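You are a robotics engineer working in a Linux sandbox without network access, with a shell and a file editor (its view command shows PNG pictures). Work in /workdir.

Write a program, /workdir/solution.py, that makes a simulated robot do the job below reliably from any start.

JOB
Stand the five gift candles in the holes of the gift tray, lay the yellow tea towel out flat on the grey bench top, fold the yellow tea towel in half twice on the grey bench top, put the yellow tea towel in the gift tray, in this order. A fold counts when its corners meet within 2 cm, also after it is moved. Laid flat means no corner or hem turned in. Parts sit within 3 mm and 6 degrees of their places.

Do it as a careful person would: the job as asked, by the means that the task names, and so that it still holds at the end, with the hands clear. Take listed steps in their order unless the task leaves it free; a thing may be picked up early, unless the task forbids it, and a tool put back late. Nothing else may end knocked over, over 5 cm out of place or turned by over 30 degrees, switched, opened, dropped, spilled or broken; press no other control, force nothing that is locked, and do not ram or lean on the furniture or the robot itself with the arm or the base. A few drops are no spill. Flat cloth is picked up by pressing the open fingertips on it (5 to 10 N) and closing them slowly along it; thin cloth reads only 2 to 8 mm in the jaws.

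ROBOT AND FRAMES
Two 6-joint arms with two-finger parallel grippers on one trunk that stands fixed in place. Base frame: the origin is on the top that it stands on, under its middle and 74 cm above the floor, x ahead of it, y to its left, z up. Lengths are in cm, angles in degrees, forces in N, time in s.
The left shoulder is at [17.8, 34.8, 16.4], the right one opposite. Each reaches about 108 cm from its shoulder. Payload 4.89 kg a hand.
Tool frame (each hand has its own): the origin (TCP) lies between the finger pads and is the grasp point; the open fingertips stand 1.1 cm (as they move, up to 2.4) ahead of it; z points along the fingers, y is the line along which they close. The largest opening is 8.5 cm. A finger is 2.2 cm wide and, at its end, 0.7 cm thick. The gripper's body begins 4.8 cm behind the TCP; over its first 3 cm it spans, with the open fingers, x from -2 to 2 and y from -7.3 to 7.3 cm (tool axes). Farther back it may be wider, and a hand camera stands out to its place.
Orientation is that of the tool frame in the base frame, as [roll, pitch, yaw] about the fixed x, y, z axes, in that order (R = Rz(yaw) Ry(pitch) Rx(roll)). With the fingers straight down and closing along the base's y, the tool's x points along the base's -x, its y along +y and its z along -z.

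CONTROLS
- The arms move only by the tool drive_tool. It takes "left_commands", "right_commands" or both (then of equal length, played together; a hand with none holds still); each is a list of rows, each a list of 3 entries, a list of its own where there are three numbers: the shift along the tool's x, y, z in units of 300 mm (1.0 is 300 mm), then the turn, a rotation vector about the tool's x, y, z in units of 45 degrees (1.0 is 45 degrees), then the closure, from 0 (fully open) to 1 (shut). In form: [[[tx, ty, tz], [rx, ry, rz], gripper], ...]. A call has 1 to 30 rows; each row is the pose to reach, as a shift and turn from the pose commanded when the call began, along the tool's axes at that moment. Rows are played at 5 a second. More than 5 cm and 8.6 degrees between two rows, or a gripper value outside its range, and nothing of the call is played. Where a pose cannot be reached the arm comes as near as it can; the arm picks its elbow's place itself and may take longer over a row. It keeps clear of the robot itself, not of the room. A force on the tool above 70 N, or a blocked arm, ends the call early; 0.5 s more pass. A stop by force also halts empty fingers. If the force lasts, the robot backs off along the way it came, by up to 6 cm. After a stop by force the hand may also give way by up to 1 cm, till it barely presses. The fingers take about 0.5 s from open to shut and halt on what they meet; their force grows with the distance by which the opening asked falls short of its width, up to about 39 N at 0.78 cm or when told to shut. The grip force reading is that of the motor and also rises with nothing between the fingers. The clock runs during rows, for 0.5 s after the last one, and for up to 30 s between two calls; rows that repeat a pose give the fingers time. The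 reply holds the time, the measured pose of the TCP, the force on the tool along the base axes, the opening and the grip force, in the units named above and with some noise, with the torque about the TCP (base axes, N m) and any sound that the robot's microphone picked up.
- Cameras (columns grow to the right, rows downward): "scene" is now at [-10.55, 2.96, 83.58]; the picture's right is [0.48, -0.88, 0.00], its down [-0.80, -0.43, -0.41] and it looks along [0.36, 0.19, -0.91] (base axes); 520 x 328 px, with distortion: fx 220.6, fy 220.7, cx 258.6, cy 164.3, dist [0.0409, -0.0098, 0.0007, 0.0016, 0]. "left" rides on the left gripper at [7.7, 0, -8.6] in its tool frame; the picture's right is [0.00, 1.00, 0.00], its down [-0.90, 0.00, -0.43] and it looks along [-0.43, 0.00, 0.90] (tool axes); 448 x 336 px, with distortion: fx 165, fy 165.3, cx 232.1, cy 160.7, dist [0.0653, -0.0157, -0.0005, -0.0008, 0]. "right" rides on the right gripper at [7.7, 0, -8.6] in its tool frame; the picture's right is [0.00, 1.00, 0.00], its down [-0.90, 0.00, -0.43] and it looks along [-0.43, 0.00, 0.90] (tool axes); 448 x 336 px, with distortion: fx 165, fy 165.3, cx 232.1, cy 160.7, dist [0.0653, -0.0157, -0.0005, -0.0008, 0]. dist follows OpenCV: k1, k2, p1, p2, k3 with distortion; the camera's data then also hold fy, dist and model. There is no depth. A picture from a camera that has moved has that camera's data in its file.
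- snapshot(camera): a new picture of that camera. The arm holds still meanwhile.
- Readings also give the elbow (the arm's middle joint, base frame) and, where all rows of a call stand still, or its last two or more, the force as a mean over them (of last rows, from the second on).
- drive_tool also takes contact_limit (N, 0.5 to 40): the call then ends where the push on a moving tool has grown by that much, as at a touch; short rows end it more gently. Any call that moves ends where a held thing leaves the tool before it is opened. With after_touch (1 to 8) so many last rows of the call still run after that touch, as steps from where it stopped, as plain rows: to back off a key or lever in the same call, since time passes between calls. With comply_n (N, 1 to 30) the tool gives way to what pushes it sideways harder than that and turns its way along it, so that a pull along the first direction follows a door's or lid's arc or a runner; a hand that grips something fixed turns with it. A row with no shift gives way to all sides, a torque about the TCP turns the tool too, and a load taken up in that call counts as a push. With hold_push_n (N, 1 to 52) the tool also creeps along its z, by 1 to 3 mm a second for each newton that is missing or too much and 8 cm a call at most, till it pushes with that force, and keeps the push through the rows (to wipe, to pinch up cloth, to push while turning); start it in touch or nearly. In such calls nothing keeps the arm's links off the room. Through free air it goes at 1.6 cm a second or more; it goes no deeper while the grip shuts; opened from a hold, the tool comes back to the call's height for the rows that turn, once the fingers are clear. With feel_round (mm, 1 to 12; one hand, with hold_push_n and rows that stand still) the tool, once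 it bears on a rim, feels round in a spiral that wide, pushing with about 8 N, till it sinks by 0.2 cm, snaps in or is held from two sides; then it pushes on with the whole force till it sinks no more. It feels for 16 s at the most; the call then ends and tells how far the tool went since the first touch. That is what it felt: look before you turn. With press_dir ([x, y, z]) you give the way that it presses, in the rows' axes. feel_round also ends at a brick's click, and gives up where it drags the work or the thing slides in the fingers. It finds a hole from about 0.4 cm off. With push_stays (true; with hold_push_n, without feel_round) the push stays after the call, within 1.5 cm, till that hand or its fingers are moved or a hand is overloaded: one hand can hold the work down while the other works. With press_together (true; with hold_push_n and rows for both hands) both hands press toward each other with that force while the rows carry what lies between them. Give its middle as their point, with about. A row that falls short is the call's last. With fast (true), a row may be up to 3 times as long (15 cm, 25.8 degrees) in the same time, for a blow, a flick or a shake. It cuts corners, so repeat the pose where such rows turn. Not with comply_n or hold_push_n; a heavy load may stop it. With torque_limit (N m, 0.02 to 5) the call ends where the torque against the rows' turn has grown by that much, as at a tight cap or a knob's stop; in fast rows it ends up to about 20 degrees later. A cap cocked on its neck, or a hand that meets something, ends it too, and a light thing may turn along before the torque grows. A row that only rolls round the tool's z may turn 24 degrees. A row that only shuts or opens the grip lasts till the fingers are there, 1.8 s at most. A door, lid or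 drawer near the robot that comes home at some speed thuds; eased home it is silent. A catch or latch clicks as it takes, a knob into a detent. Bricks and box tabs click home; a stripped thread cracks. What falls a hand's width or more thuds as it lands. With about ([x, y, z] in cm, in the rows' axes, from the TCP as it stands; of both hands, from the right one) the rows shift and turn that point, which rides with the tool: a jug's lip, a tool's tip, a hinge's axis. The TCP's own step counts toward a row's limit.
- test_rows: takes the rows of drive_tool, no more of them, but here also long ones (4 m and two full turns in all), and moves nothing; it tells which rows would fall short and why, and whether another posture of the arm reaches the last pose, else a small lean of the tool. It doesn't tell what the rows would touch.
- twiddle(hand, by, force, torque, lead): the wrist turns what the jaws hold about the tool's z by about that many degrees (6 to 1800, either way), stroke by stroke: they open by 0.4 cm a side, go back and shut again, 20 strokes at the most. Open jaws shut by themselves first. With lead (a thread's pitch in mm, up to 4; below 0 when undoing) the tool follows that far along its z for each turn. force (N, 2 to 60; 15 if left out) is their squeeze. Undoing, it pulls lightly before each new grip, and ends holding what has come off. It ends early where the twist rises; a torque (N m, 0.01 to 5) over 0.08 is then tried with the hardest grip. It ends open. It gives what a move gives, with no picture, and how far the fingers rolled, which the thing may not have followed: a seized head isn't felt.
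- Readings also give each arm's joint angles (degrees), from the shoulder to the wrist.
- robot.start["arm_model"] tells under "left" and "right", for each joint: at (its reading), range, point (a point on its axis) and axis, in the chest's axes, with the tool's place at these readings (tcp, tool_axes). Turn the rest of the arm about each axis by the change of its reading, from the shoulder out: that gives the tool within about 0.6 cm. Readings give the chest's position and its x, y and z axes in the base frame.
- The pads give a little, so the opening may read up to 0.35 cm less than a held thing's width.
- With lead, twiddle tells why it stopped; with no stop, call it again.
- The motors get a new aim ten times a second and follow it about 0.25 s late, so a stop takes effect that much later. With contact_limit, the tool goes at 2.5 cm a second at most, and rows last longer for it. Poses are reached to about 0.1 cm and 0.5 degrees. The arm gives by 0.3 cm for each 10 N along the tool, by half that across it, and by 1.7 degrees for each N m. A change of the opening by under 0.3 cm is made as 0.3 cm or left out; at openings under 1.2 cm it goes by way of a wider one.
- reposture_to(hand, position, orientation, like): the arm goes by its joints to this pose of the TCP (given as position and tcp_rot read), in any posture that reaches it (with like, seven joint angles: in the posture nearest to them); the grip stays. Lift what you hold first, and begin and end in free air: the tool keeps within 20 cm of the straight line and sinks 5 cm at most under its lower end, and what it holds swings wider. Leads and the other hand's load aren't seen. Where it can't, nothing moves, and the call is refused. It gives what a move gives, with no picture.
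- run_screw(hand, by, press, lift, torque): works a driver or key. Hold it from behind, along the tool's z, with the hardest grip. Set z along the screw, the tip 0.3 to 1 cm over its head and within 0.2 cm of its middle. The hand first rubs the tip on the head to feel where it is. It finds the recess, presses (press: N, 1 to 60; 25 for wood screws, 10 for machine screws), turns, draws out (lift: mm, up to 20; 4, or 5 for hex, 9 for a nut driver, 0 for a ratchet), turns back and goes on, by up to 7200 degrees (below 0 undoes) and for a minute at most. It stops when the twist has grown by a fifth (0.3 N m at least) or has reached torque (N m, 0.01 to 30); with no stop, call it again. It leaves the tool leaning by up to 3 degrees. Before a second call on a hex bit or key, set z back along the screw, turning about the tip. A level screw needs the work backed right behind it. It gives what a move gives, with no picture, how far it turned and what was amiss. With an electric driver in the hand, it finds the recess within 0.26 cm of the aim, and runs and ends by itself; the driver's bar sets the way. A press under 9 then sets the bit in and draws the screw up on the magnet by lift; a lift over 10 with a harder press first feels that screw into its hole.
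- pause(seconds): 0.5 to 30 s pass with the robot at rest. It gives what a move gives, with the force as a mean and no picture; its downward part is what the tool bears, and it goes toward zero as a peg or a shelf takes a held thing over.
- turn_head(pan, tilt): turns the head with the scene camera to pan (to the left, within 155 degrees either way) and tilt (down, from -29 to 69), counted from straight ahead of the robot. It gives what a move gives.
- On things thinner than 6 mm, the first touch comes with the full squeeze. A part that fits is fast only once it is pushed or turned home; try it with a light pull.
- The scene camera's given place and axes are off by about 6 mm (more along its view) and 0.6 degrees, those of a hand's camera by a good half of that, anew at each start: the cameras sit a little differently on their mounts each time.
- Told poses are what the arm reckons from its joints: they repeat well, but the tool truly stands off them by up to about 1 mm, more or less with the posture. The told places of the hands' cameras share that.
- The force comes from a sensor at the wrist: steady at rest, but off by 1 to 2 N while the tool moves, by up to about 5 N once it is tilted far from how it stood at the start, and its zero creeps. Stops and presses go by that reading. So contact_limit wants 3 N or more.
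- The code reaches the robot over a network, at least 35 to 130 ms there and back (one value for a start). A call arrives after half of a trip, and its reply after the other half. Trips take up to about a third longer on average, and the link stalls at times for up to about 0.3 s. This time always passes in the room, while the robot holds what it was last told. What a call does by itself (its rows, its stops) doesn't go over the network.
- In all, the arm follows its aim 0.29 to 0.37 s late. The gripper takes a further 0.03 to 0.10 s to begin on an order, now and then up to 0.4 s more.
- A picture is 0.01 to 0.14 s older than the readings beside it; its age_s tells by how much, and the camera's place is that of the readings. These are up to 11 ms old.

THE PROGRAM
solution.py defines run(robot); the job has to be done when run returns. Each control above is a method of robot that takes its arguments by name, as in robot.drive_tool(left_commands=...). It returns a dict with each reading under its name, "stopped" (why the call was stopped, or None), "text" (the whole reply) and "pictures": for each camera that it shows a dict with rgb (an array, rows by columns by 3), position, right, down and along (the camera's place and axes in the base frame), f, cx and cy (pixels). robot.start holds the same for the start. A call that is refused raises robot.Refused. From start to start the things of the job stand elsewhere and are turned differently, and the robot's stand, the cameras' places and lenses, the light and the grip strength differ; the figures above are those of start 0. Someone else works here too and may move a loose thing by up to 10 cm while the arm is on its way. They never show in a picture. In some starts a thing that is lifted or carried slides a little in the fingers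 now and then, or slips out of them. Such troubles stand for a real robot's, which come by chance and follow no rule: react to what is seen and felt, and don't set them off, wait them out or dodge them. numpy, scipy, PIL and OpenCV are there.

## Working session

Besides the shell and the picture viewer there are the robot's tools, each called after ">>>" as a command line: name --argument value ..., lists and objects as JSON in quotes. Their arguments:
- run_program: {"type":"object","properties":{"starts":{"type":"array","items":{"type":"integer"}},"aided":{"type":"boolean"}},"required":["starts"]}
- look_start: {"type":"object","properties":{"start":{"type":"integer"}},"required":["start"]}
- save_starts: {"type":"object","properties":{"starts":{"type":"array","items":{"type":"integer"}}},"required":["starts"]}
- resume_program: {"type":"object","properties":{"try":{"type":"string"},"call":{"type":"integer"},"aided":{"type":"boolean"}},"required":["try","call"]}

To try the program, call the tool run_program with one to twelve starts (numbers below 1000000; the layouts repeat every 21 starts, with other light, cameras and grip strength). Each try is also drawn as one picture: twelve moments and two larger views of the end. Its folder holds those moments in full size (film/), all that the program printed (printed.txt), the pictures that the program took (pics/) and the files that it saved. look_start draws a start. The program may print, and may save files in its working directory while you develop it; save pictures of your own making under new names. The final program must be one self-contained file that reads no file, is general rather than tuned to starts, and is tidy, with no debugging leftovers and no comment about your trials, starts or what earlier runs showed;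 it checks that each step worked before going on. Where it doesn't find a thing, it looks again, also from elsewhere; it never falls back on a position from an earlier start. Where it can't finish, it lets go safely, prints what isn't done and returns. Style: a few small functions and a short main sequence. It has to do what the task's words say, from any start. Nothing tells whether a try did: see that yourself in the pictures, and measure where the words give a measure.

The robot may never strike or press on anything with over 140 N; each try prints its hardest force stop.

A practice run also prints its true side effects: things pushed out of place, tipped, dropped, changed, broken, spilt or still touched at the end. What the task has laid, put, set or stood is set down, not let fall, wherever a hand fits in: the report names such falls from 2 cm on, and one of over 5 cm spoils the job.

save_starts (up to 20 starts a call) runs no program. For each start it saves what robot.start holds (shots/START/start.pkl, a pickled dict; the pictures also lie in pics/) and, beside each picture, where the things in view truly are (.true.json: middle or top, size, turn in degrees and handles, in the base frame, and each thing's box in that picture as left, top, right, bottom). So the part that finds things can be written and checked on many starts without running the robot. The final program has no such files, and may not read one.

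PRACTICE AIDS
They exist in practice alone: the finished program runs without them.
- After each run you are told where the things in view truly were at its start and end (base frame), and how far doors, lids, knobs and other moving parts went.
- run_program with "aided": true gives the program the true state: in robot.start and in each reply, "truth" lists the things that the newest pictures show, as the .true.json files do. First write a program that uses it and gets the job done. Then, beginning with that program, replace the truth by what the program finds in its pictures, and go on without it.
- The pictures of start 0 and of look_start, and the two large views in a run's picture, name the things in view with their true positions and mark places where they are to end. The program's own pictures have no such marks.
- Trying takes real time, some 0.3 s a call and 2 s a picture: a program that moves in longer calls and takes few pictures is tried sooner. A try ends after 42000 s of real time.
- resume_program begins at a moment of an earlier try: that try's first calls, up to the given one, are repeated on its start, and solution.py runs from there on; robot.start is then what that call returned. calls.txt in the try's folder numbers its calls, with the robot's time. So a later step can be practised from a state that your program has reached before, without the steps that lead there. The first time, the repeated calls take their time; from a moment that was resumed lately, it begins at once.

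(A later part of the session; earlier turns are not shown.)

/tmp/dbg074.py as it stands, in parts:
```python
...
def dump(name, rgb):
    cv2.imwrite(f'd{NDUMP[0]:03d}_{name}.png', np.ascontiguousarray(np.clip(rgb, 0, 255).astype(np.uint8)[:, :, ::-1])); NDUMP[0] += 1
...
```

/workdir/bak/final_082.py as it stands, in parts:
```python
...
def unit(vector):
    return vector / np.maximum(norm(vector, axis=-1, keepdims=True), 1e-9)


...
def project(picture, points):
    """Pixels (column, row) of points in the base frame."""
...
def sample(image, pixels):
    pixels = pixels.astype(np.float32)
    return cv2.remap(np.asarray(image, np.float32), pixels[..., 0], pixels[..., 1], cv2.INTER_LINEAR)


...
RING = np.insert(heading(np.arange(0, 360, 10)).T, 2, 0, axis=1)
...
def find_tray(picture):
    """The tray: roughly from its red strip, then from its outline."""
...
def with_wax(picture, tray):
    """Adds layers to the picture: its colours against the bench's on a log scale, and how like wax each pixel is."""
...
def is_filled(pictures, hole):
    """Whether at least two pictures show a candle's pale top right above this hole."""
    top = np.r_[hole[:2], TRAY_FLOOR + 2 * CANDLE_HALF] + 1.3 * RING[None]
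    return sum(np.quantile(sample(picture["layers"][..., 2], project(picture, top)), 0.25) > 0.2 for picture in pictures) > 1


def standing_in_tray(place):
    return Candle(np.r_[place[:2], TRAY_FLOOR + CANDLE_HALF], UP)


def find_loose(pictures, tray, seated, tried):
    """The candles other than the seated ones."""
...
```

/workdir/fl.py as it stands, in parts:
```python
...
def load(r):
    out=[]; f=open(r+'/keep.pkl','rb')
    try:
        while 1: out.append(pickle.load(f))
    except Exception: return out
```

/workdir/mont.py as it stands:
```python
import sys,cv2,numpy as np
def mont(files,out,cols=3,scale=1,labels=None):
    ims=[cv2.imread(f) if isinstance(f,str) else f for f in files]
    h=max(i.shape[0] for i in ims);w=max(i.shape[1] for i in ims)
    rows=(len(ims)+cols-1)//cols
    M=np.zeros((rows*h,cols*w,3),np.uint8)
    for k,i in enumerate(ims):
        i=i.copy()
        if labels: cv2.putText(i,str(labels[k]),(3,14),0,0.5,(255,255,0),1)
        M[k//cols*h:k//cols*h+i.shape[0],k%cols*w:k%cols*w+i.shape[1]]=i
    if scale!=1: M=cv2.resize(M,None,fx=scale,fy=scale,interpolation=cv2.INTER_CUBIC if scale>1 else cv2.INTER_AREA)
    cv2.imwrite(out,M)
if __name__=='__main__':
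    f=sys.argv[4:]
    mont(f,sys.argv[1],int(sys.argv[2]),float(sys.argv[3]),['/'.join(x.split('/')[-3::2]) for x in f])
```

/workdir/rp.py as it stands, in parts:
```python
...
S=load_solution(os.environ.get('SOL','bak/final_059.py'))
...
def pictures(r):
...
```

View /workdir/v/a.png

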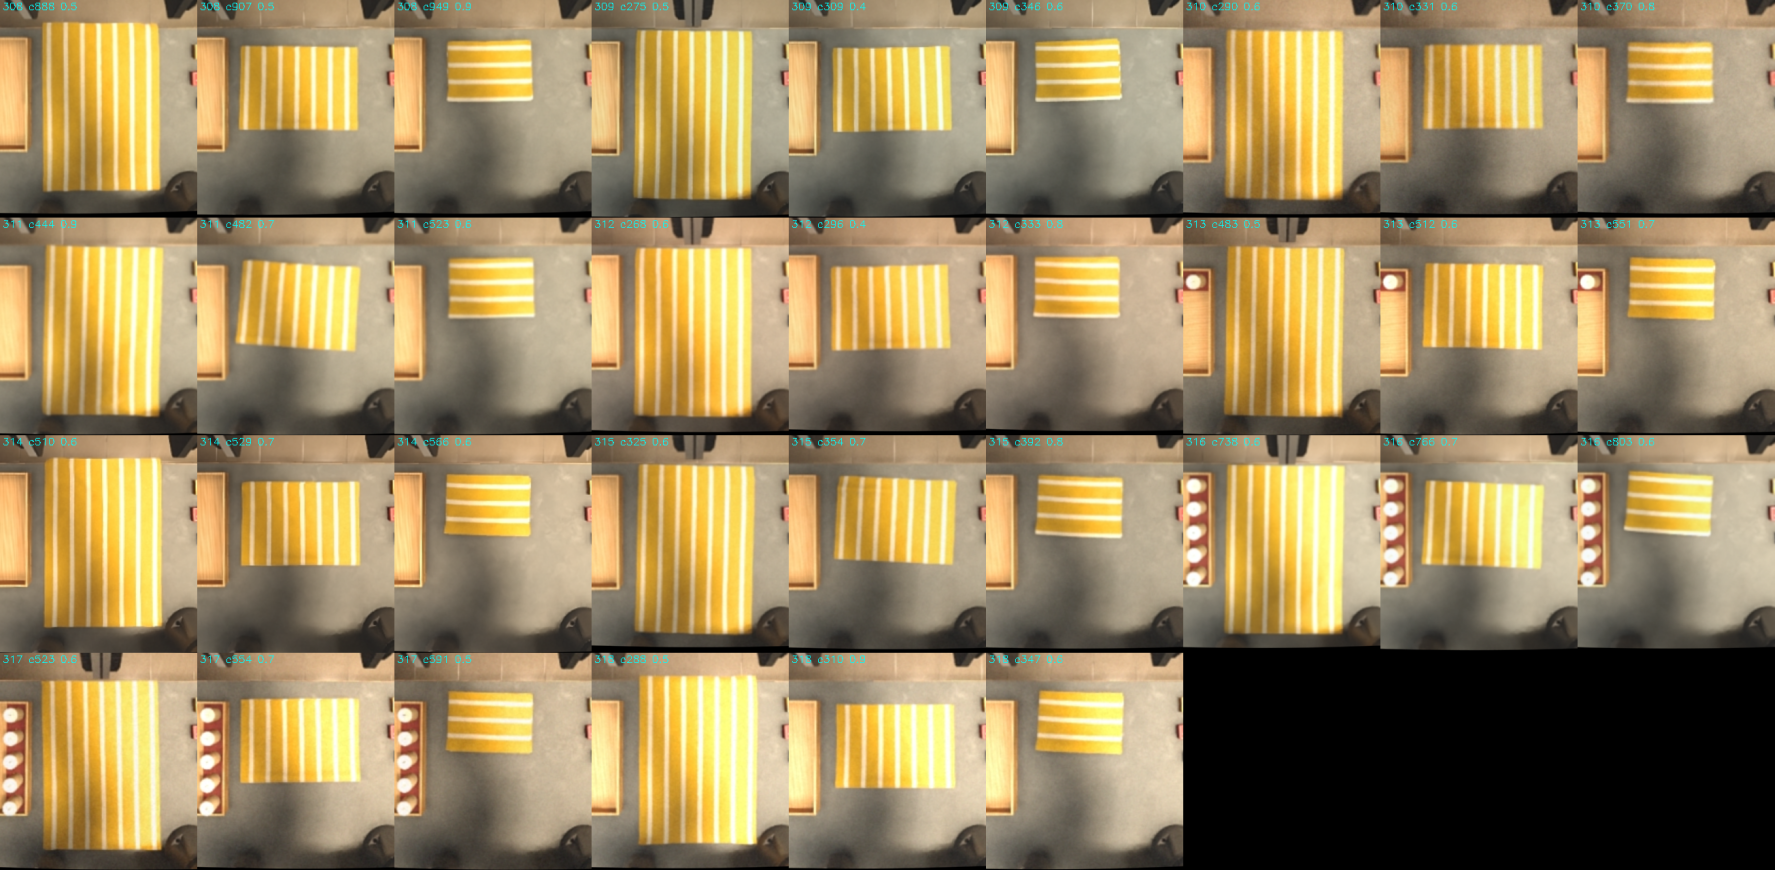

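```bash
cd /workdir; cat > sl.py <<'EOF'
from rp import *
ps=pictures('runs/082_start319')
sel=[p for p in ps if p['call'] in (83,85,93,102,104,106,108,116,124,126,128,130,138,148,150,156,160,165)]
mont([p['rgb'][:,:,::-1].copy() for p in sel],'v/a.png',5,0.8,[f"{p['call']} t{p['t']:.0f}" for p in sel])
EOF
SOL=bak/final_082.py python3 sl.py
```

```text
(no output)
```

View /workdir/v/a.png

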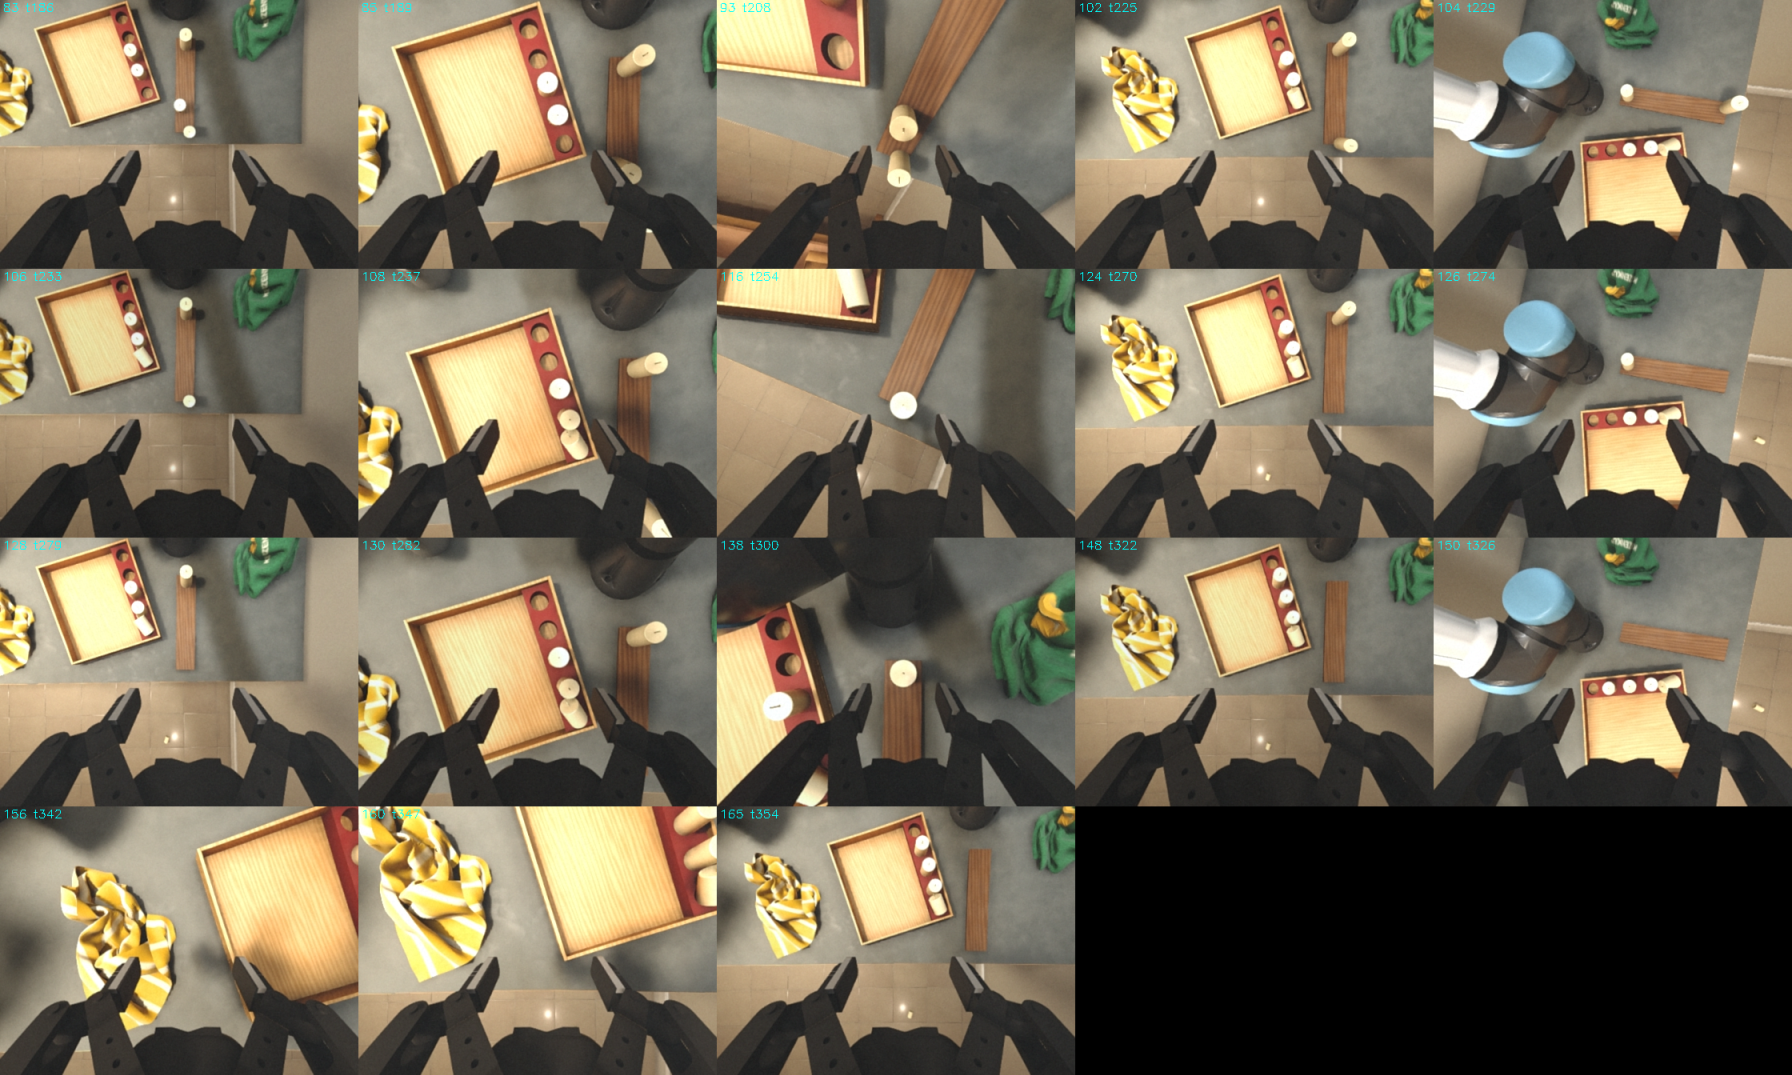

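```bash
cd /workdir; cat > sl2.py <<'EOF'
from rp import *
np.set_printoptions(precision=1,suppress=True,linewidth=200)
ps=pictures('runs/082_start319')
i=0
while i<len(ps)-3:
    p=ps[i]
    if p['call']>=100 and abs(ps[i+1]['position'][2]-44)<3.5 and abs(ps[i+2]['position'][2]-47)<3.5 and abs(ps[i+3]['position'][2]-30)<3.5:
        tray=S.find_tray(p); P=[S.with_wax(q,tray) for q in ps[i:i+3]]
        filled=np.array([S.is_filled(P,h) for h in tray.holes])
        q=[[round(float(np.quantile(S.sample(x['layers'][...,2],S.project(x,np.r_[h[:2],5.7]+1.3*S.RING[None])),0.25)),2) for x in P] for h in tray.holes[[0,-1]]]
        loose=S.find_loose(P,tray,[S.standing_in_tray(h) for h in tray.holes[filled]],[])
        print(p['call'],filled*1,q,[(c.middle,round(c.tilt),round(c.score,2)) for c in loose],flush=True)
        i+=4
    else: i+=1
EOF
SOL=bak/final_082.py timeout 500 python3 sl2.py; cat src/f_main.py; cat src/d_room.py
```

```text
102 [1 1 1 0 0] [[0.07, 0.4, 0.58], [-0.9, -0.59, -0.76]] [(array([51.2, 45. ,  4. ]), 0, np.float32(0.87)), (array([21.9, 43.9,  4. ]), 0, np.float32(0.83))]
124 [1 1 1 0 0] [[-0.04, 0.4, 0.6], [-0.91, -0.58, -0.71]] [(array([21.9, 44. ,  3.9]), 0, np.float32(0.87)), (array([47. ,  8.9,  2.5]), 90, np.float32(0.38))]
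148 [1 1 1 1 0] [[0.06, 0.44, 0.63], [-0.97, -0.57, -0.67]] []
165 [1 1 1 1 0] [[0.11, 0.39, 0.63], [-0.99, -0.54, -0.67]] [(array([46.9,  8.1,  2.4]), 90, np.float32(0.4))]
186 [1 1 1 1 0] [[0.02, 0.37, 0.62], [-0.83, -0.59, -0.7]] [(array([10.3, 20.5,  3.4]), 90, np.float32(0.48))]
208 [1 1 1 1 0] [[-0.11, 0.45, 0.61], [-0.93, -0.61, -0.72]] []
226 [1 1 1 1 0] [[0.01, 0.45, 0.63], [-1.03, -0.59, -0.66]] [(array([11.4, 19.6,  3.3]), 90, np.float32(0.48))]
234 [1 1 1 1 0] [[-0.05, 0.44, 0.61], [-0.96, -0.59, -0.68]] []
242 [1 1 1 1 0] [[-0.07, 0.45, 0.6], [-0.92, -0.61, -0.69]] []
259 [1 1 1 1 0] [[-0.11, 0.45, 0.6], [-0.87, -0.6, -0.67]] [(array([48.2, 10.2,  2.4]), 90, np.float32(0.41))]
273 [1 1 1 1 0] [[0.0, 0.44, 0.61], [-0.95, -0.6, -0.7]] [(array([22.6,  0.8,  2.7]), 90, np.float32(0.38))]
291 [1 1 1 1 0] [[-0.04, 0.44, 0.62], [-0.95, -0.59, -0.71]] []
308 [1 1 1 1 0] [[-0.05, 0.45, 0.62], [-0.94, -0.59, -0.66]] [(array([22.2,  1.2,  3.1]), 90, np.float32(0.43))]
326 [1 1 1 1 0] [[-0.04, 0.43, 0.6], [-0.9, -0.61, -0.7]] []
334 [1 1 1 1 0] [[-0.01, 0.4, 0.6], [-0.94, -0.61, -0.7]] []
342 [1 1 1 1 0] [[-0.18, 0.46, 0.59], [-0.86, -0.63, -0.75]] []
350 [1 1 1 1 0] [[-0.03, 0.43, 0.61], [-0.92, -0.61, -0.73]] []
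358 [1 1 1 1 0] [[-0.07, 0.43, 0.61], [-0.93, -0.61, -0.7]] []
366 [1 1 1 1 0] [[-0.15, 0.42, 0.61], [-0.9, -0.62, -0.74]] []
374 [1 1 1 1 0] [[-0.06, 0.4, 0.62], [-0.97, -0.56, -0.66]] [(array([11.6, 19. ,  3.3]), 90, np.float32(0.48))]
382 [1 1 1 1 0] [[-0.06, 0.44, 0.63], [-0.98, -0.58, -0.67]] []


# ---------------------------------------------------------------- the job

def run(robot):
    rig = Rig(robot)
    rig = make_rig(robot)  # dbg
    to_do = ["stand the candles in the tray", "spread and fold the towel and lay it in the tray"]
    try:
        clear_tray(rig, calibrate(rig))
        log("mount", {h: m.round(3).tolist() for h, m in rig.mount.items()})  # dbg
        home = stand_candles(rig)
        to_do = [to_do[1], "put the tray back"]
        log("STAGE candles", rig.robot.n)  # dbg
        try:
            pack_towel(rig, slide_tray(rig, out_of_lane(home)))
            to_do.pop(0)
        finally:
            slide_tray(rig, home)
            to_do.pop()
        if not survey_holes(rig)[1].all():
            print("Not done: a candle seems no longer to stand in its hole.")
    except (Failed, robot.Refused) as trouble:
        let_go(rig, *HANDS)
        print(f"Not done: {'; '.join(to_do) or 'the last check'}. Reason: {trouble}")
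        log("FAILED", trouble)  # dbg


# ---------------------------------------------------------------- making room for the towel

def wall_grips(rig, hand, tray, goal):
    """The grips on the tray's free walls that a hand can keep on the way to the goal, each as its first and last pose."""
    spots = [(-14.7, y, 90) for y in (-11, 0, 11)] + [(x, y, 0) for x in (-10, 2) for y in (-15.7, 15.7)]
    for x, y, across in spots:
        yaws = wrap(tray.yaw + across, 180) + np.array([0, wrap(goal.yaw - tray.yaw)])
        for lean in (0, 20, -20):
            way = [pose_at(place.points([x, y, 0]), 4.1, yaw, lean * heading(yaw)) for place, yaw in zip((tray, goal), yaws)]
            if min(rig.margin(hand, at_height(pose, z)) for pose in way for z in (4, 10)) > 0.5:
                yield way
                break


def push_tray(rig, tray, goal):
    """Takes the tray by two walls and slides it."""
    pairs = list(itertools.product(*(wall_grips(rig, hand, tray, goal) for hand in HANDS)))
    if not pairs:
        raise Failed("the tray's walls are out of reach")
    ways = max(pairs, key=lambda ways: min(map(rig.apart, *ways)) + RANDOM.uniform(0, 4))
    starts, ends = (dict(zip(HANDS, poses)) for poses in zip(*ways))
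    travel(rig, {hand: at_height(pose, 7) for hand, pose in starts.items()}, 2.6)
    if not rig.move(starts, step=0.5, contact_limit=6):
        rig.move(starts, 0, least=3)
        rig.move(ends, step=0.5, contact_limit=20)
        rig.grip(HANDS, 2.6)
    rig.move({hand: at_height(rig.pose(hand), 9) for hand in HANDS})


def slide_tray(rig, goal):
    """Brings the tray to the goal; gives where it then stands."""
    for within in (1, 1.5, 2, 3):
        try:
            park(rig, "right")
            tray = locate_tray(rig)[0]
            log("tray", rig.robot.n, tray.middle, round(tray.yaw, 1), [(t["centre"], t["yaw"]) for t in truth(rig, "gift tray")])  # dbg
            if tray.is_at(goal, within):
                return tray
            push_tray(rig, tray, goal)
        except Failed as trouble:
            print("Taking the tray anew:", trouble)
            log("TROUBLE", trouble)  # dbg
            let_go(rig, *HANDS)
    raise Failed("the tray does not slide to its place")


def out_of_lane(tray):
    """The nearest place where the tray stands square and leaves room for the spread towel."""
    yaw = round(tray.yaw / 90) * 90
    return Tray((np.clip(tray.middle[0] + 3, 34, 37), 20 if yaw % 180 else 21), yaw)
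```

```bash
cd /workdir; cat > hs.py <<'EOF'
from rp import *
import pickle
from multiprocessing import Pool
def one(r):
    ps=pictures(r); out=[]; i=7
    while i<len(ps)-2:
        p=ps[i]
        if all(q['hand']=='left' for q in ps[i:i+3]) and abs(ps[i+1]['position'][2]-44)<3.5 and abs(ps[i+2]['position'][2]-47)<3.5 and abs(ps[i+1]['position'][1]-46)<25 and p['position'][2]>40:
            out.append([{k:v for k,v in q.items()} for q in ps[i:i+3]]); i+=3
        else: i+=1
    return r,out
if __name__=='__main__':
    rs=sorted(sum((glob.glob(f'runs/{a}_start*') for a in ('059','065','067','068','077','082')),[]))
    R=Pool(2).map(one,rs); pickle.dump(R,open('/tmp/hs.pkl','wb')); print([(r[-3:],len(o)) for r,o in R])
EOF
SOL=bak/final_082.py timeout 570 python3 hs.py; sed -n '/^def locate_tray/,/^def /p' src/c_tray.py; grep -n "^RING\|^HOLES" src/*.py
```

```text
[('200', 7), ('201', 11), ('202', 7), ('203', 7), ('204', 7), ('205', 7), ('206', 7), ('207', 7), ('208', 7), ('209', 7), ('210', 7), ('211', 7), ('212', 24), ('213', 9), ('214', 7), ('215', 7), ('216', 7), ('217', 24), ('218', 8), ('219', 10), ('220', 24), ('221', 7), ('227', 7), ('232', 7), ('212', 7), ('220', 8), ('254', 9), ('255', 8), ('256', 7), ('257', 7), ('258', 8), ('259', 7), ('260', 8), ('261', 9), ('262', 8), ('263', 7), ('264', 13), ('265', 7), ('266', 7), ('267', 7), ('268', 10), ('269', 7), ('270', 7), ('271', 7), ('272', 7), ('273', 7), ('274', 7), ('296', 8), ('297', 11), ('298', 7), ('299', 7), ('300', 8), ('301', 7), ('302', 8), ('303', 9), ('304', 8), ('305', 7), ('306', 11), ('307', 8), ('308', 7), ('309', 7), ('310', 8), ('311', 7), ('312', 7), ('313', 8), ('314', 7), ('315', 10), ('316', 7), ('317', 7), ('318', 8), ('319', 24)]
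def locate_tray(rig):
    """The tray and the picture that shows it; looks from several places if need be."""
    for xy, height in (((31, 20), 44), ((38, 10), 55), ((26, 28), 55)):
        picture = look_at(rig, "left", xy, height)
        with contextlib.suppress(Failed):
            return find_tray(picture), picture
    raise Failed("the tray can't be found")


def calibrate(rig):
src/c_tray.py:8:HOLES = np.array([[11.5, 6.2 * k, 2.0] for k in range(-2, 3)])    # rims, in the tray's own frame
src/c_tray.py:9:RING = np.insert(heading(np.arange(0, 360, 10)).T, 2, 0, axis=1)
```

```bash
cd /workdir; cat > hs2.py <<'EOF'
from rp import *
import pickle
from multiprocessing import Pool
R=pickle.load(open('/tmp/hs.pkl','rb'))
def feats(ps,which=range(5)):
    tray=S.find_tray(ps[0]); P=[S.with_wax(q,tray) for q in ps]; out=[]
    for h in tray.holes[list(which)]:
        top=np.r_[h[:2],5.7]
        cur=[float(np.quantile(S.sample(x['layers'][...,2],S.project(x,top+1.3*S.RING[None])),0.25)) for x in P]
        g=np.moveaxis(np.mgrid[-3:3.01:.15,-3:3.01:.15,0:1],0,-1).reshape(-1,1,3)
        m=[]
        for x in P:
            a,b=(S.sample(x['layers'][...,2],S.project(x,top+g+r*S.RING[None])) for r in (1.5,2.4))
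            m.append(np.quantile(a,0.25,axis=1)-np.mean(b,1))
        m=np.array(m); k=m.mean(0).argmax()
        out.append([*cur,np.linalg.norm(g[k]),m.mean(0)[k],*[np.linalg.norm(g[j.argmax()]) for j in m]])
    return np.array(out)
def one(i):
    r,o=R[i]
    if r.endswith('319'): return r,np.concatenate([feats(ps,[0]) for ps in o[3:]])
    if len(o)>=24: return r,None
    return r,np.concatenate([feats(ps) for ps in o[-2:]])
if __name__=='__main__':
    F=Pool(2).map(one,range(len(R))); pickle.dump(F,open('/tmp/hs2.pkl','wb'))
    np.set_printoptions(precision=2,suppress=True,linewidth=200)
    print(F[-1][1][:8])
    G=np.concatenate([f for r,f in F[:-1] if f is not None]); print(len(G))
    for q in (0,0.005,0.02,0.1,0.5,0.9,0.98,0.995,1): print(q,np.quantile(G,q,axis=0))
    for r,f in F[:-1]:
        if f is not None:
            for k,row in enumerate(f):
                if row[:3].min()<0.25 or row[3]>0.8: print(r[5:],k,row)
EOF
SOL=bak/final_082.py timeout 570 python3 hs2.py
```

```text
[[ 0.07  0.4   0.58  2.02  0.36  0.96  0.47  0.85]
 [-0.04  0.4   0.6   2.23  0.35  0.87  0.6   0.85]
 [ 0.06  0.44  0.63  2.02  0.37  0.87  0.6   0.85]
 [ 0.11  0.39  0.63  2.13  0.35  0.87  0.47  0.85]
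 [ 0.02  0.37  0.62  2.23  0.34  0.96  0.62  0.85]
 [-0.11  0.45  0.61  1.5   0.39  0.87  0.47  0.75]
 [ 0.01  0.45  0.63  1.62  0.35  0.87  0.47  0.85]
 [-0.05  0.44  0.61  1.5   0.34  0.96  0.47  0.85]]
670
0 [ 0.53 -1.09  0.49  0.    0.45  0.    0.    0.  ]
0.005 [ 0.57 -1.08  0.56  0.    0.47  0.    0.    0.  ]
0.02 [ 0.59 -1.05  0.64  0.    0.55  0.    0.    0.  ]
0.1 [ 0.63 -0.98  0.73  0.    0.68  0.    0.15  0.  ]
0.5 [0.75 0.72 0.86 0.15 1.09 0.15 0.3  0.21]
0.9 [0.86 0.85 0.94 0.3  1.26 0.34 2.45 0.34]
0.98 [0.91 0.92 0.99 0.42 1.32 0.34 3.72 0.47]
0.995 [0.94 0.95 1.01 0.47 1.34 0.47 4.21 0.54]
1 [0.99 1.03 1.02 0.62 1.36 0.54 4.24 0.62]
059_start200 0 [ 0.78 -1.03  0.86  0.34  0.63  0.21  3.21  0.34]
059_start200 1 [ 0.75 -0.97  0.86  0.21  0.85  0.15  3.06  0.3 ]
059_start200 2 [ 0.8  -0.99  0.86  0.15  0.81  0.15  1.54  0.3 ]
059_start200 3 [ 0.77 -0.67  0.89  0.34  0.7   0.21  0.95  0.15]
059_start200 5 [ 0.73 -0.98  0.85  0.3   0.63  0.15  3.09  0.34]
059_start200 6 [ 0.73 -0.97  0.84  0.21  0.85  0.15  4.14  0.15]
059_start200 7 [ 0.74 -0.98  0.83  0.15  0.82  0.15  1.09  0.3 ]
059_start200 8 [ 0.73 -0.08  0.86  0.21  0.9   0.21  0.34  0.15]
059_start204 0 [ 0.75 -0.63  0.76  0.15  0.65  0.15  1.08  0.21]
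059_start204 1 [ 0.77 -0.93  0.77  0.    0.59  0.15  2.09  0.15]
059_start204 5 [ 0.68 -0.63  0.75  0.15  0.65  0.15  1.08  0.21]
059_start204 6 [ 0.68 -0.92  0.77  0.    0.61  0.15  2.15  0.15]
059_start205 0 [ 0.76 -0.41  0.89  0.15  0.74  0.21  1.68  0.21]
059_start205 1 [ 0.75 -0.93  0.88  0.15  0.59  0.21  2.96  0.21]
059_start205 5 [ 0.76 -0.36  0.87  0.    0.79  0.15  1.68  0.21]
059_start205 6 [ 0.74 -0.94  0.86  0.21  0.66  0.15  2.83  0.21]
059_start207 1 [ 0.78 -0.95  0.92  0.15  0.69  0.3   2.12  0.  ]
059_start207 6 [ 0.75 -0.99  0.92  0.    0.72  0.3   0.87  0.  ]
059_start208 3 [ 0.79 -0.9   0.81  0.    0.66  0.15  0.62  0.15]
059_start208 8 [ 0.75 -0.91  0.76  0.    0.64  0.15  0.76  0.3 ]
059_start211 0 [ 0.83 -1.01  0.78  0.54  0.55  0.34  3.29  0.54]
059_start211 1 [ 0.85 -0.99  0.83  0.34  0.69  0.21  2.77  0.42]
059_start211 2 [ 0.87 -0.96  0.9   0.21  0.78  0.15  3.42  0.42]
059_start211 3 [ 0.84 -0.97  0.9   0.3   0.84  0.3   2.15  0.34]
059_start211 4 [ 0.76 -0.9   0.89  0.3   0.88  0.34  1.62  0.34]
059_start211 5 [ 0.78 -1.05  0.84  0.42  0.55  0.21  3.22  0.42]
059_start211 6 [ 0.81 -0.99  0.84  0.34  0.7   0.21  2.65  0.42]
059_start211 7 [ 0.82 -0.98  0.87  0.21  0.74  0.15  3.5   0.34]
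059_start211 8 [ 0.8  -1.01  0.89  0.3   0.72  0.15  2.15  0.34]
059_start211 9 [ 0.73 -0.89  0.9   0.3   0.81  0.21  2.99  0.34]
065_start213 0 [ 0.85 -0.96  0.94  0.15  0.72  0.15  2.4   0.21]
065_start213 5 [ 0.77 -0.96  0.85  0.47  0.73  0.34  2.7   0.45]
065_start213 6 [ 0.85 -0.16  0.91  0.45  1.18  0.15  0.47  0.34]
065_start215 4 [ 0.86 -1.04  0.91  0.21  0.47  0.21  1.34  0.34]
065_start215 9 [ 0.85 -1.02  0.87  0.21  0.45  0.21  1.21  0.34]
065_start216 1 [ 0.75 -1.01  0.84  0.15  0.78  0.15  0.47  0.15]
065_start216 2 [ 0.78 -1.05  0.84  0.15  0.63  0.15  1.66  0.15]
065_start216 6 [ 0.72 -0.82  0.84  0.21  0.8   0.15  0.45  0.15]
065_start216 7 [ 0.75 -1.    0.84  0.    0.71  0.15  2.77  0.15]
065_start218 0 [ 0.79 -0.91  0.82  0.34  0.66  0.15  4.24  0.34]
065_start218 1 [ 0.8  -0.93  0.83  0.    0.79  0.15  2.04  0.  ]
065_start218 2 [ 0.8  -1.01  0.83  0.15  0.75  0.15  2.02  0.15]
065_start218 3 [ 0.8  -0.93  0.83  0.15  0.71  0.15  3.61  0.  ]
065_start218 5 [ 0.72 -0.93  0.82  0.34  0.65  0.34  1.21  0.34]
065_start218 6 [ 0.73 -0.94  0.84  0.    0.77  0.    2.59  0.15]
065_start218 7 [ 0.73 -1.01  0.82  0.15  0.75  0.15  1.92  0.15]
065_start218 8 [ 0.73 -0.93  0.83  0.15  0.7   0.15  3.51  0.  ]
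065_start219 0 [ 0.91 -0.8   1.    0.15  0.77  0.15  2.9   0.15]
065_start219 1 [ 0.89 -0.82  0.99  0.15  0.9   0.    0.75  0.15]
065_start219 2 [ 0.9  -0.91  1.    0.15  0.87  0.21  1.27  0.21]
065_start219 3 [ 0.85 -0.61  0.98  0.    0.88  0.15  1.7   0.15]
065_start219 5 [ 0.86 -0.79  0.93  0.15  0.76  0.15  3.13  0.3 ]
065_start219 6 [ 0.86 -0.81  0.92  0.15  0.9   0.15  1.28  0.3 ]
065_start219 7 [ 0.88 -0.9   0.93  0.    0.86  0.15  1.38  0.21]
065_start219 8 [ 0.81 -0.59  0.93  0.15  0.89  0.    1.7   0.15]
065_start221 0 [ 0.81 -0.92  0.89  0.21  0.68  0.21  1.83  0.21]
065_start221 1 [ 0.8  -0.94  0.89  0.15  0.8   0.    1.28  0.15]
065_start221 2 [ 0.83 -0.93  0.9   0.    0.83  0.    0.47  0.15]
065_start221 3 [ 0.78 -0.6   0.9   0.    0.79  0.    1.34  0.15]
065_start221 5 [ 0.77 -0.91  0.89  0.21  0.67  0.21  4.24  0.15]
065_start221 6 [ 0.75 -0.94  0.87  0.15  0.8   0.15  3.75  0.21]
065_start221 7 [ 0.79 -0.94  0.89  0.15  0.8   0.    0.62  0.21]
065_start221 8 [ 0.75 -0.62  0.89  0.    0.76  0.    1.42  0.21]
065_start232 4 [ 0.84 -0.96  1.02  0.34  0.8   0.34  2.01  0.3 ]
065_start232 9 [ 0.79 -0.92  0.97  0.34  0.77  0.34  1.21  0.34]
067_start212 2 [ 0.65 -0.01  0.77  0.47  0.84  0.15  0.54  0.47]
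067_start212 3 [ 0.65 -0.91  0.75  0.45  0.49  0.34  0.76  0.45]
067_start212 4 [ 0.65 -0.97  0.76  0.34  0.48  0.21  1.81  0.47]
067_start212 7 [ 0.71 -0.79  0.79  0.62  0.76  0.15  0.67  0.3 ]
067_start212 8 [ 0.7  -0.88  0.77  0.3   0.56  0.3   1.17  0.45]
067_start212 9 [ 0.71 -0.94  0.79  0.3   0.54  0.15  2.04  0.45]
067_start220 0 [ 0.99 -1.06  1.01  0.15  0.61  0.    3.01  0.15]
067_start220 5 [ 0.93 -1.08  1.02  0.15  0.62  0.    2.85  0.15]
067_start254 3 [ 0.86 -1.01  0.9   0.3   0.62  0.3   2.7   0.47]
067_start254 4 [ 0.86 -1.05  0.92  0.34  0.67  0.21  3.61  0.34]
067_start254 8 [ 0.8  -1.03  0.87  0.3   0.61  0.15  2.96  0.47]
067_start254 9 [ 0.8  -1.06  0.89  0.34  0.64  0.15  3.82  0.34]
067_start255 0 [ 0.86 -0.97  0.89  0.15  0.66  0.    3.04  0.15]
067_start255 1 [ 0.87 -0.1   0.87  0.45  0.87  0.21  0.62  0.15]
067_start255 5 [ 0.84 -0.98  0.9   0.15  0.69  0.    3.73  0.15]
067_start255 6 [ 0.88 -0.11  0.87  0.45  0.92  0.15  0.62  0.21]
067_start256 0 [ 0.7  -0.22  0.85  0.15  0.89  0.21  0.67  0.21]
067_start256 5 [ 0.65 -0.02  0.84  0.21  0.96  0.3   0.42  0.15]
067_start257 4 [ 0.9  -1.04  1.    0.42  0.55  0.34  2.13  0.42]
067_start257 9 [ 0.92 -1.06  0.91  0.34  0.54  0.21  2.33  0.54]
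067_start258 1 [ 0.77 -0.13  0.88  0.21  0.8   0.3   0.3   0.15]
067_start258 2 [ 0.79 -0.97  0.87  0.    0.58  0.34  1.97  0.15]
067_start258 6 [0.75 0.18 0.84 0.21 0.87 0.3  0.3  0.21]
067_start258 7 [ 0.76 -0.96  0.83  0.    0.61  0.15  2.11  0.15]
067_start260 0 [ 0.76 -0.99  0.81  0.34  0.55  0.3   2.62  0.21]
067_start260 2 [ 0.75 -1.    0.81  0.15  0.73  0.21  1.71  0.  ]
067_start260 3 [ 0.73 -0.98  0.8   0.3   0.73  0.34  4.24  0.21]
067_start260 5 [ 0.73 -0.94  0.87  0.21  0.56  0.15  2.68  0.15]
067_start260 7 [ 0.73 -1.    0.86  0.15  0.78  0.21  1.28  0.15]
067_start260 8 [ 0.72 -0.94  0.85  0.15  0.76  0.3   4.24  0.21]
067_start261 0 [ 0.85 -0.96  0.9   0.21  0.71  0.21  1.06  0.34]
067_start261 1 [ 0.84 -0.96  0.9   0.21  0.81  0.15  2.23  0.21]
067_start261 2 [ 0.87 -1.04  0.9   0.15  0.79  0.21  0.87  0.21]
067_start261 3 [ 0.8  -0.5   0.92  0.15  0.81  0.15  1.5   0.15]
067_start261 5 [ 0.82 -0.95  0.86  0.21  0.7   0.21  1.2   0.34]
067_start261 6 [ 0.81 -0.96  0.84  0.21  0.81  0.15  2.02  0.21]
067_start261 7 [ 0.82 -1.02  0.86  0.15  0.79  0.15  1.34  0.21]
067_start261 8 [ 0.76 -0.6   0.86  0.    0.84  0.    1.38  0.15]
067_start262 0 [ 0.88 -0.97  0.94  0.3   0.68  0.15  1.38  0.3 ]
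067_start262 3 [ 0.85 -0.9   0.92  0.    0.74  0.21  1.38  0.15]
067_start262 5 [ 0.84 -0.99  0.91  0.15  0.66  0.3   1.66  0.3 ]
067_start262 8 [ 0.79 -0.94  0.87  0.    0.73  0.    1.2   0.15]
067_start263 0 [ 0.8  -0.92  0.86  0.34  0.73  0.21  3.42  0.47]
067_start263 1 [ 0.79 -0.93  0.86  0.21  0.89  0.21  3.29  0.3 ]
067_start263 2 [ 0.82 -0.95  0.87  0.21  0.87  0.15  1.48  0.3 ]
067_start263 3 [ 0.78 -0.91  0.91  0.21  0.78  0.21  1.17  0.15]
067_start263 5 [ 0.79 -0.95  0.84  0.3   0.71  0.15  3.45  0.34]
067_start263 6 [ 0.77 -0.96  0.84  0.15  0.9   0.15  3.09  0.34]
067_start263 7 [ 0.79 -0.98  0.85  0.15  0.91  0.    1.81  0.34]
067_start263 8 [ 0.75 -0.95  0.88  0.    0.79  0.15  1.38  0.21]
068_start267 0 [0.78 0.22 0.86 0.21 0.88 0.21 0.42 0.21]
068_start267 1 [ 0.79 -0.97  0.87  0.21  0.68  0.3   1.96  0.21]
068_start267 6 [ 0.74 -0.99  0.75  0.21  0.7   0.3   1.97  0.15]
068_start268 0 [ 0.83 -0.53  0.94  0.15  0.82  0.21  1.68  0.21]
068_start268 1 [ 0.82 -0.91  0.93  0.    0.7   0.15  2.83  0.15]
068_start268 5 [ 0.78 -0.48  0.88  0.15  0.84  0.21  1.68  0.21]
068_start268 6 [ 0.75 -0.93  0.87  0.    0.74  0.15  2.83  0.15]
068_start270 1 [ 0.81 -0.38  0.95  0.    0.78  0.15  0.42  0.15]
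068_start270 6 [ 0.77 -0.29  0.92  0.15  0.87  0.    0.45  0.15]
068_start271 0 [ 0.95 -1.02  0.97  0.21  0.66  0.21  2.13  0.21]
068_start271 3 [ 0.84 -0.89  0.96  0.21  0.73  0.15  0.62  0.21]
068_start271 5 [ 0.86 -1.02  0.97  0.21  0.67  0.21  2.44  0.21]
068_start271 8 [ 0.79 -0.87  0.93  0.15  0.72  0.15  0.47  0.21]
068_start274 2 [ 0.84 -0.68  0.88  0.47  1.02  0.15  0.47  0.3 ]
068_start274 3 [ 0.85 -0.93  0.9   0.15  0.69  0.15  0.76  0.3 ]
068_start274 4 [ 0.8  -0.94  0.87  0.34  0.77  0.34  3.71  0.42]
068_start274 7 [ 0.78 -0.94  0.88  0.45  0.82  0.15  0.67  0.3 ]
068_start274 8 [ 0.78 -0.89  0.89  0.15  0.55  0.15  0.67  0.3 ]
068_start274 9 [ 0.76 -0.96  0.85  0.34  0.75  0.34  2.95  0.47]
077_start296 3 [ 0.89 -0.98  0.94  0.15  0.58  0.    1.17  0.34]
077_start296 4 [ 0.89 -1.06  0.94  0.15  0.62  0.15  2.25  0.3 ]
077_start296 8 [ 0.86 -1.01  0.94  0.15  0.58  0.    1.17  0.15]
077_start296 9 [ 0.86 -1.05  0.93  0.15  0.59  0.    3.58  0.3 ]
077_start297 0 [ 0.79 -1.02  0.87  0.21  0.6   0.15  3.58  0.21]
077_start297 1 [ 0.79 -1.    0.88  0.15  0.45  0.    1.71  0.15]
077_start297 5 [ 0.79 -1.02  0.88  0.15  0.63  0.15  3.    0.15]
077_start297 6 [ 0.8  -1.08  0.88  0.15  0.51  0.15  2.28  0.15]
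077_start299 4 [ 0.74 -1.08  0.86  0.21  0.45  0.34  1.91  0.34]
077_start299 9 [ 0.75 -1.09  0.86  0.21  0.48  0.34  1.62  0.21]
077_start300 1 [ 0.81 -0.57  0.94  0.15  0.79  0.3   0.3   0.  ]
077_start300 2 [ 0.82 -0.92  0.94  0.    0.65  0.15  0.76  0.15]
077_start300 6 [ 0.75 -0.78  0.89  0.15  0.81  0.15  0.47  0.15]
077_start300 7 [ 0.78 -0.9   0.88  0.15  0.71  0.    2.33  0.15]
077_start302 0 [ 0.86 -0.98  0.92  0.21  0.69  0.15  3.73  0.34]
077_start302 1 [ 0.86 -0.92  0.92  0.15  0.8   0.    1.06  0.15]
077_start302 2 [ 0.86 -1.02  0.93  0.    0.83  0.15  3.04  0.15]
077_start302 3 [ 0.83 -0.92  0.92  0.    0.77  0.15  3.63  0.  ]
077_start302 5 [ 0.79 -1.01  0.9   0.15  0.68  0.    4.14  0.15]
077_start302 6 [ 0.79 -0.69  0.9   0.    0.85  0.    0.62  0.15]
077_start302 7 [ 0.79 -1.06  0.9   0.    0.83  0.15  3.5   0.15]
077_start302 8 [ 0.78 -0.92  0.9   0.15  0.79  0.21  3.82  0.  ]
077_start303 0 [ 0.85 -0.94  0.95  0.3   0.74  0.34  2.75  0.3 ]
077_start303 1 [ 0.86 -1.01  0.99  0.    0.82  0.    2.02  0.15]
077_start303 2 [ 0.88 -0.95  0.99  0.    0.82  0.15  1.76  0.21]
077_start303 3 [ 0.81 -0.27  0.97  0.    0.95  0.15  2.13  0.21]
077_start303 5 [ 0.82 -0.97  0.92  0.3   0.74  0.34  2.55  0.3 ]
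077_start303 6 [ 0.83 -1.03  0.96  0.    0.84  0.    2.01  0.15]
077_start303 7 [ 0.86 -0.98  0.95  0.    0.83  0.15  1.71  0.15]
077_start303 8 [ 0.77 -0.27  0.94  0.    0.95  0.15  2.23  0.15]
077_start304 0 [ 0.89 -1.    0.93  0.3   0.6   0.21  3.94  0.3 ]
077_start304 3 [ 0.84 -0.09  0.92  0.15  0.88  0.34  0.3   0.21]
077_start304 5 [ 0.85 -1.02  0.88  0.34  0.62  0.21  3.93  0.47]
077_start305 0 [ 0.73 -1.07  0.82  0.15  0.65  0.21  4.04  0.15]
077_start305 1 [ 0.72 -1.06  0.83  0.15  0.79  0.21  1.86  0.  ]
077_start305 2 [ 0.73 -1.06  0.82  0.    0.8   0.15  0.81  0.21]
077_start305 3 [ 0.73 -0.51  0.82  0.34  0.77  0.21  0.34  0.15]
077_start305 5 [ 0.67 -1.09  0.76  0.15  0.64  0.15  3.71  0.3 ]
077_start305 6 [ 0.67 -1.09  0.76  0.    0.79  0.15  1.21  0.21]
077_start305 7 [ 0.67 -1.05  0.76  0.    0.79  0.    0.15  0.21]
077_start305 8 [ 0.67 -1.01  0.76  0.42  0.69  0.15  0.47  0.21]
082_start309 1 [ 0.76 -0.86  0.76  0.15  0.6   0.34  2.29  0.  ]
082_start309 2 [0.76 0.06 0.75 0.3  1.06 0.21 0.45 0.15]
082_start309 6 [ 0.76 -0.4   0.78  0.    0.81  0.3   0.21  0.15]
082_start309 7 [0.74 0.07 0.78 0.3  1.18 0.21 0.45 0.15]
082_start310 0 [ 0.82 -0.62  0.92  0.15  0.77  0.15  1.68  0.21]
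082_start310 1 [ 0.81 -0.96  0.93  0.    0.65  0.15  2.67  0.15]
082_start310 5 [ 0.76 -0.51  0.86  0.15  0.84  0.21  1.68  0.21]
082_start310 6 [ 0.76 -0.94  0.88  0.    0.75  0.15  2.67  0.21]
082_start312 1 [ 0.8  -0.98  0.85  0.    0.63  0.15  2.18  0.21]
082_start312 6 [ 0.77 -0.81  0.86  0.    0.69  0.3   0.42  0.15]
082_start313 0 [ 0.92 -0.98  0.87  0.21  0.67  0.21  2.59  0.21]
082_start313 5 [ 0.83 -1.    0.95  0.21  0.69  0.21  2.89  0.21]
082_start316 4 [ 0.77 -1.    0.89  0.21  0.74  0.21  3.5   0.34]
082_start316 9 [ 0.75 -0.99  0.85  0.21  0.69  0.21  2.47  0.34]
082_start317 2 [ 0.9  -0.95  0.93  0.34  0.57  0.21  2.42  0.47]
082_start317 3 [ 0.91 -0.94  0.96  0.3   0.62  0.15  0.91  0.45]
082_start317 4 [ 0.89 -0.98  0.93  0.45  0.61  0.34  3.39  0.45]
082_start317 7 [ 0.88 -0.93  0.94  0.34  0.58  0.15  2.5   0.34]
082_start317 8 [ 0.88 -0.91  0.95  0.3   0.62  0.15  0.75  0.3 ]
082_start317 9 [ 0.87 -0.95  0.92  0.3   0.62  0.3   3.5   0.45]
082_start318 0 [ 0.77 -0.95  0.8   0.15  0.68  0.21  1.17  0.15]
082_start318 1 [ 0.78 -0.96  0.8   0.42  0.56  0.    0.76  0.15]
082_start318 5 [ 0.77 -0.97  0.81  0.15  0.72  0.15  2.21  0.21]
082_start318 6 [ 0.78 -0.97  0.82  0.15  0.69  0.    0.81  0.15]
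```

```bash
cd /workdir; cat > hs3.py <<'EOF'
from rp import *
import pickle
from multiprocessing import Pool
cv2.setNumThreads(1)
R=pickle.load(open('/tmp/hs.pkl','rb'))
def one(i):
    r,o=R[i]; out=[]
    for n,ps in enumerate(o[:13]):
        try: tray=S.find_tray(ps[0])
        except S.Failed: continue
        P=[S.with_wax(q,tray) for q in (ps[0],ps[2])]
        for k,h in enumerate(tray.holes):
            top=np.r_[h[:2],5.7]
            cur=[float(np.quantile(S.sample(x['layers'][...,2],S.project(x,top+1.3*S.RING[None])),0.25)) for x in P]
            if max(cur)<0.2: continue
            # roundness: how much of a ring just outside the top is darker than the top, on the side away from the camera
            rd=[]
            for x in P:
                away=S.unit((top-x['position'])[:2]); 
                a,b=(S.sample(x['layers'][...,2],S.project(x,top+rr*S.RING[None]))[0] for rr in (1.3,2.5))
                rd.append(np.median(a)-b)
            rd=np.array(rd)
            out.append((r,n,ps[0]['call'],k,cur,rd))
    return out
if __name__=='__main__':
    F=sum(Pool(2).map(one,range(len(R))),[]); pickle.dump(F,open('/tmp/hs3.pkl','wb'))
    np.set_printoptions(precision=2,suppress=True,linewidth=200)
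    print(len(F))
    for r,n,c,k,cur,rd in F:
        if min(cur)<0.48: print(r[5:],n,c,k,np.array(cur),np.quantile(rd.max(0),[0,.1,.25]))
    G=np.array([np.quantile(rd.max(0),[0,.1,.25]) for r,n,c,k,cur,rd in F if min(cur)>=0.48])
    for q in (0,0.002,0.005,0.02,0.1,0.5,0.9): print(q,np.quantile(G,q,axis=0))
EOF
SOL=bak/final_082.py timeout 570 python3 hs3.py; sed -n 1,60p src/c_tray.py
```

```text
1627
067_start260 4 128 4 [0.46 0.84] [0.55 0.87 1.09]
082_start319 3 102 0 [0.07 0.58] [-0.1  -0.01  0.37]
082_start319 4 124 0 [-0.04  0.6 ] [-0.04 -0.    0.37]
082_start319 5 148 0 [0.06 0.63] [-0.07  0.01  0.37]
082_start319 6 165 0 [0.11 0.63] [-0.08 -0.01  0.37]
082_start319 7 186 0 [0.02 0.62] [-0.09  0.    0.37]
082_start319 8 208 0 [-0.11  0.61] [-0.08  0.    0.42]
082_start319 9 226 0 [0.01 0.63] [-0.09 -0.01  0.39]
082_start319 10 234 0 [-0.05  0.61] [-0.07  0.01  0.41]
082_start319 11 242 0 [-0.07  0.6 ] [-0.07 -0.01  0.41]
082_start319 12 259 0 [-0.11  0.6 ] [-0.09 -0.01  0.39]
0 [0.3  0.36 0.4 ]
0.002 [0.33 0.39 0.43]
0.005 [0.35 0.4  0.48]
0.02 [0.41 0.48 0.56]
0.1 [0.53 0.61 0.78]
0.5 [0.64 0.81 1.23]
0.9 [1.12 1.23 1.36]


# ---------------------------------------------------------------- seeing the tray

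TRAY_HALF, TRAY_HEIGHT, TRAY_FLOOR = np.array([15.0, 16.0]), 3.0, 0.5
FLOOR_MIDDLE, FLOOR_HALF = np.array([-2.9, 0.0]), np.array([11.5, 15.4])
HOLE_RADIUS = 2.05
HOLES = np.array([[11.5, 6.2 * k, 2.0] for k in range(-2, 3)])    # rims, in the tray's own frame
RING = np.insert(heading(np.arange(0, 360, 10)).T, 2, 0, axis=1)


class Tray:
    def __init__(self, middle, yaw):
        self.middle, self.yaw = np.array(middle[:2], float), yaw
        self.axes = Rotation.from_euler("z", yaw, degrees=True).as_matrix()
        self.holes = self.points(HOLES)

    def points(self, local):
        return np.asarray(local, float) @ self.axes.T + np.r_[self.middle, 0]

    def local(self, points):
        return (points[..., :2] - self.middle) @ self.axes[:2, :2]

    def box(self, middle=0.0, half=TRAY_HALF):
        """Points on the tray's bottom and top, or on a part of them."""
        return self.points(list(itertools.product(*np.linspace(middle - half, middle + half, 9).T, (0, TRAY_HEIGHT))))

    def is_at(self, other, within=2.0):
        return norm(self.box() - other.box(), axis=1).max() < within

    def distance(self, points):
        """How far points are beside the tray."""
        return norm(np.maximum(abs(self.local(points)) - TRAY_HALF, 0), axis=-1)

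    def clearance(self, points):
        """How far points are from the tray's floor, strip and walls."""
        local = self.local(points)
        to_strip = np.maximum(FLOOR_MIDDLE[0] + FLOOR_HALF[0] - local[..., 0], points[..., 2] - HOLES[0, 2])
        to_walls = np.maximum((TRAY_HALF - 0.6 - abs(local)).min(-1), points[..., 2] - TRAY_HEIGHT)
        return np.maximum(np.minimum.reduce([points[..., 2] - TRAY_FLOOR, to_strip, to_walls]), self.distance(points))


def find_hole(picture, guess):
    """The middle of a hole's rim near the guess, and whether it is plain to see."""
    for step in (0.3, 0.08, 0.02):
        places = guess + step * np.array(list(itertools.product(range(-4, 5), range(-4, 5), [0])))
        inside, outside = (sample(picture["rgb"], project(picture, places[:, None] + (HOLE_RADIUS + more) * RING)) + 1
                           for more in (-0.2, 0.2))
        red = np.median(outside, axis=1, keepdims=True)
        unlike = np.minimum(norm(np.array([inside, outside]) - red, axis=-1) / norm(red, axis=-1), 0.4).mean(-1)
        best = np.argmax(unlike[0] - unlike[1])
        guess = places[best]
    return guess, unlike[0, best] - unlike[1, best] > 0.05 and redness(red[best, 0]) > 0.25


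def redness(rgb):
    return np.log(rgb + 6) @ [1, -2, 1]


def outline_contrast(picture, tray, band):
```

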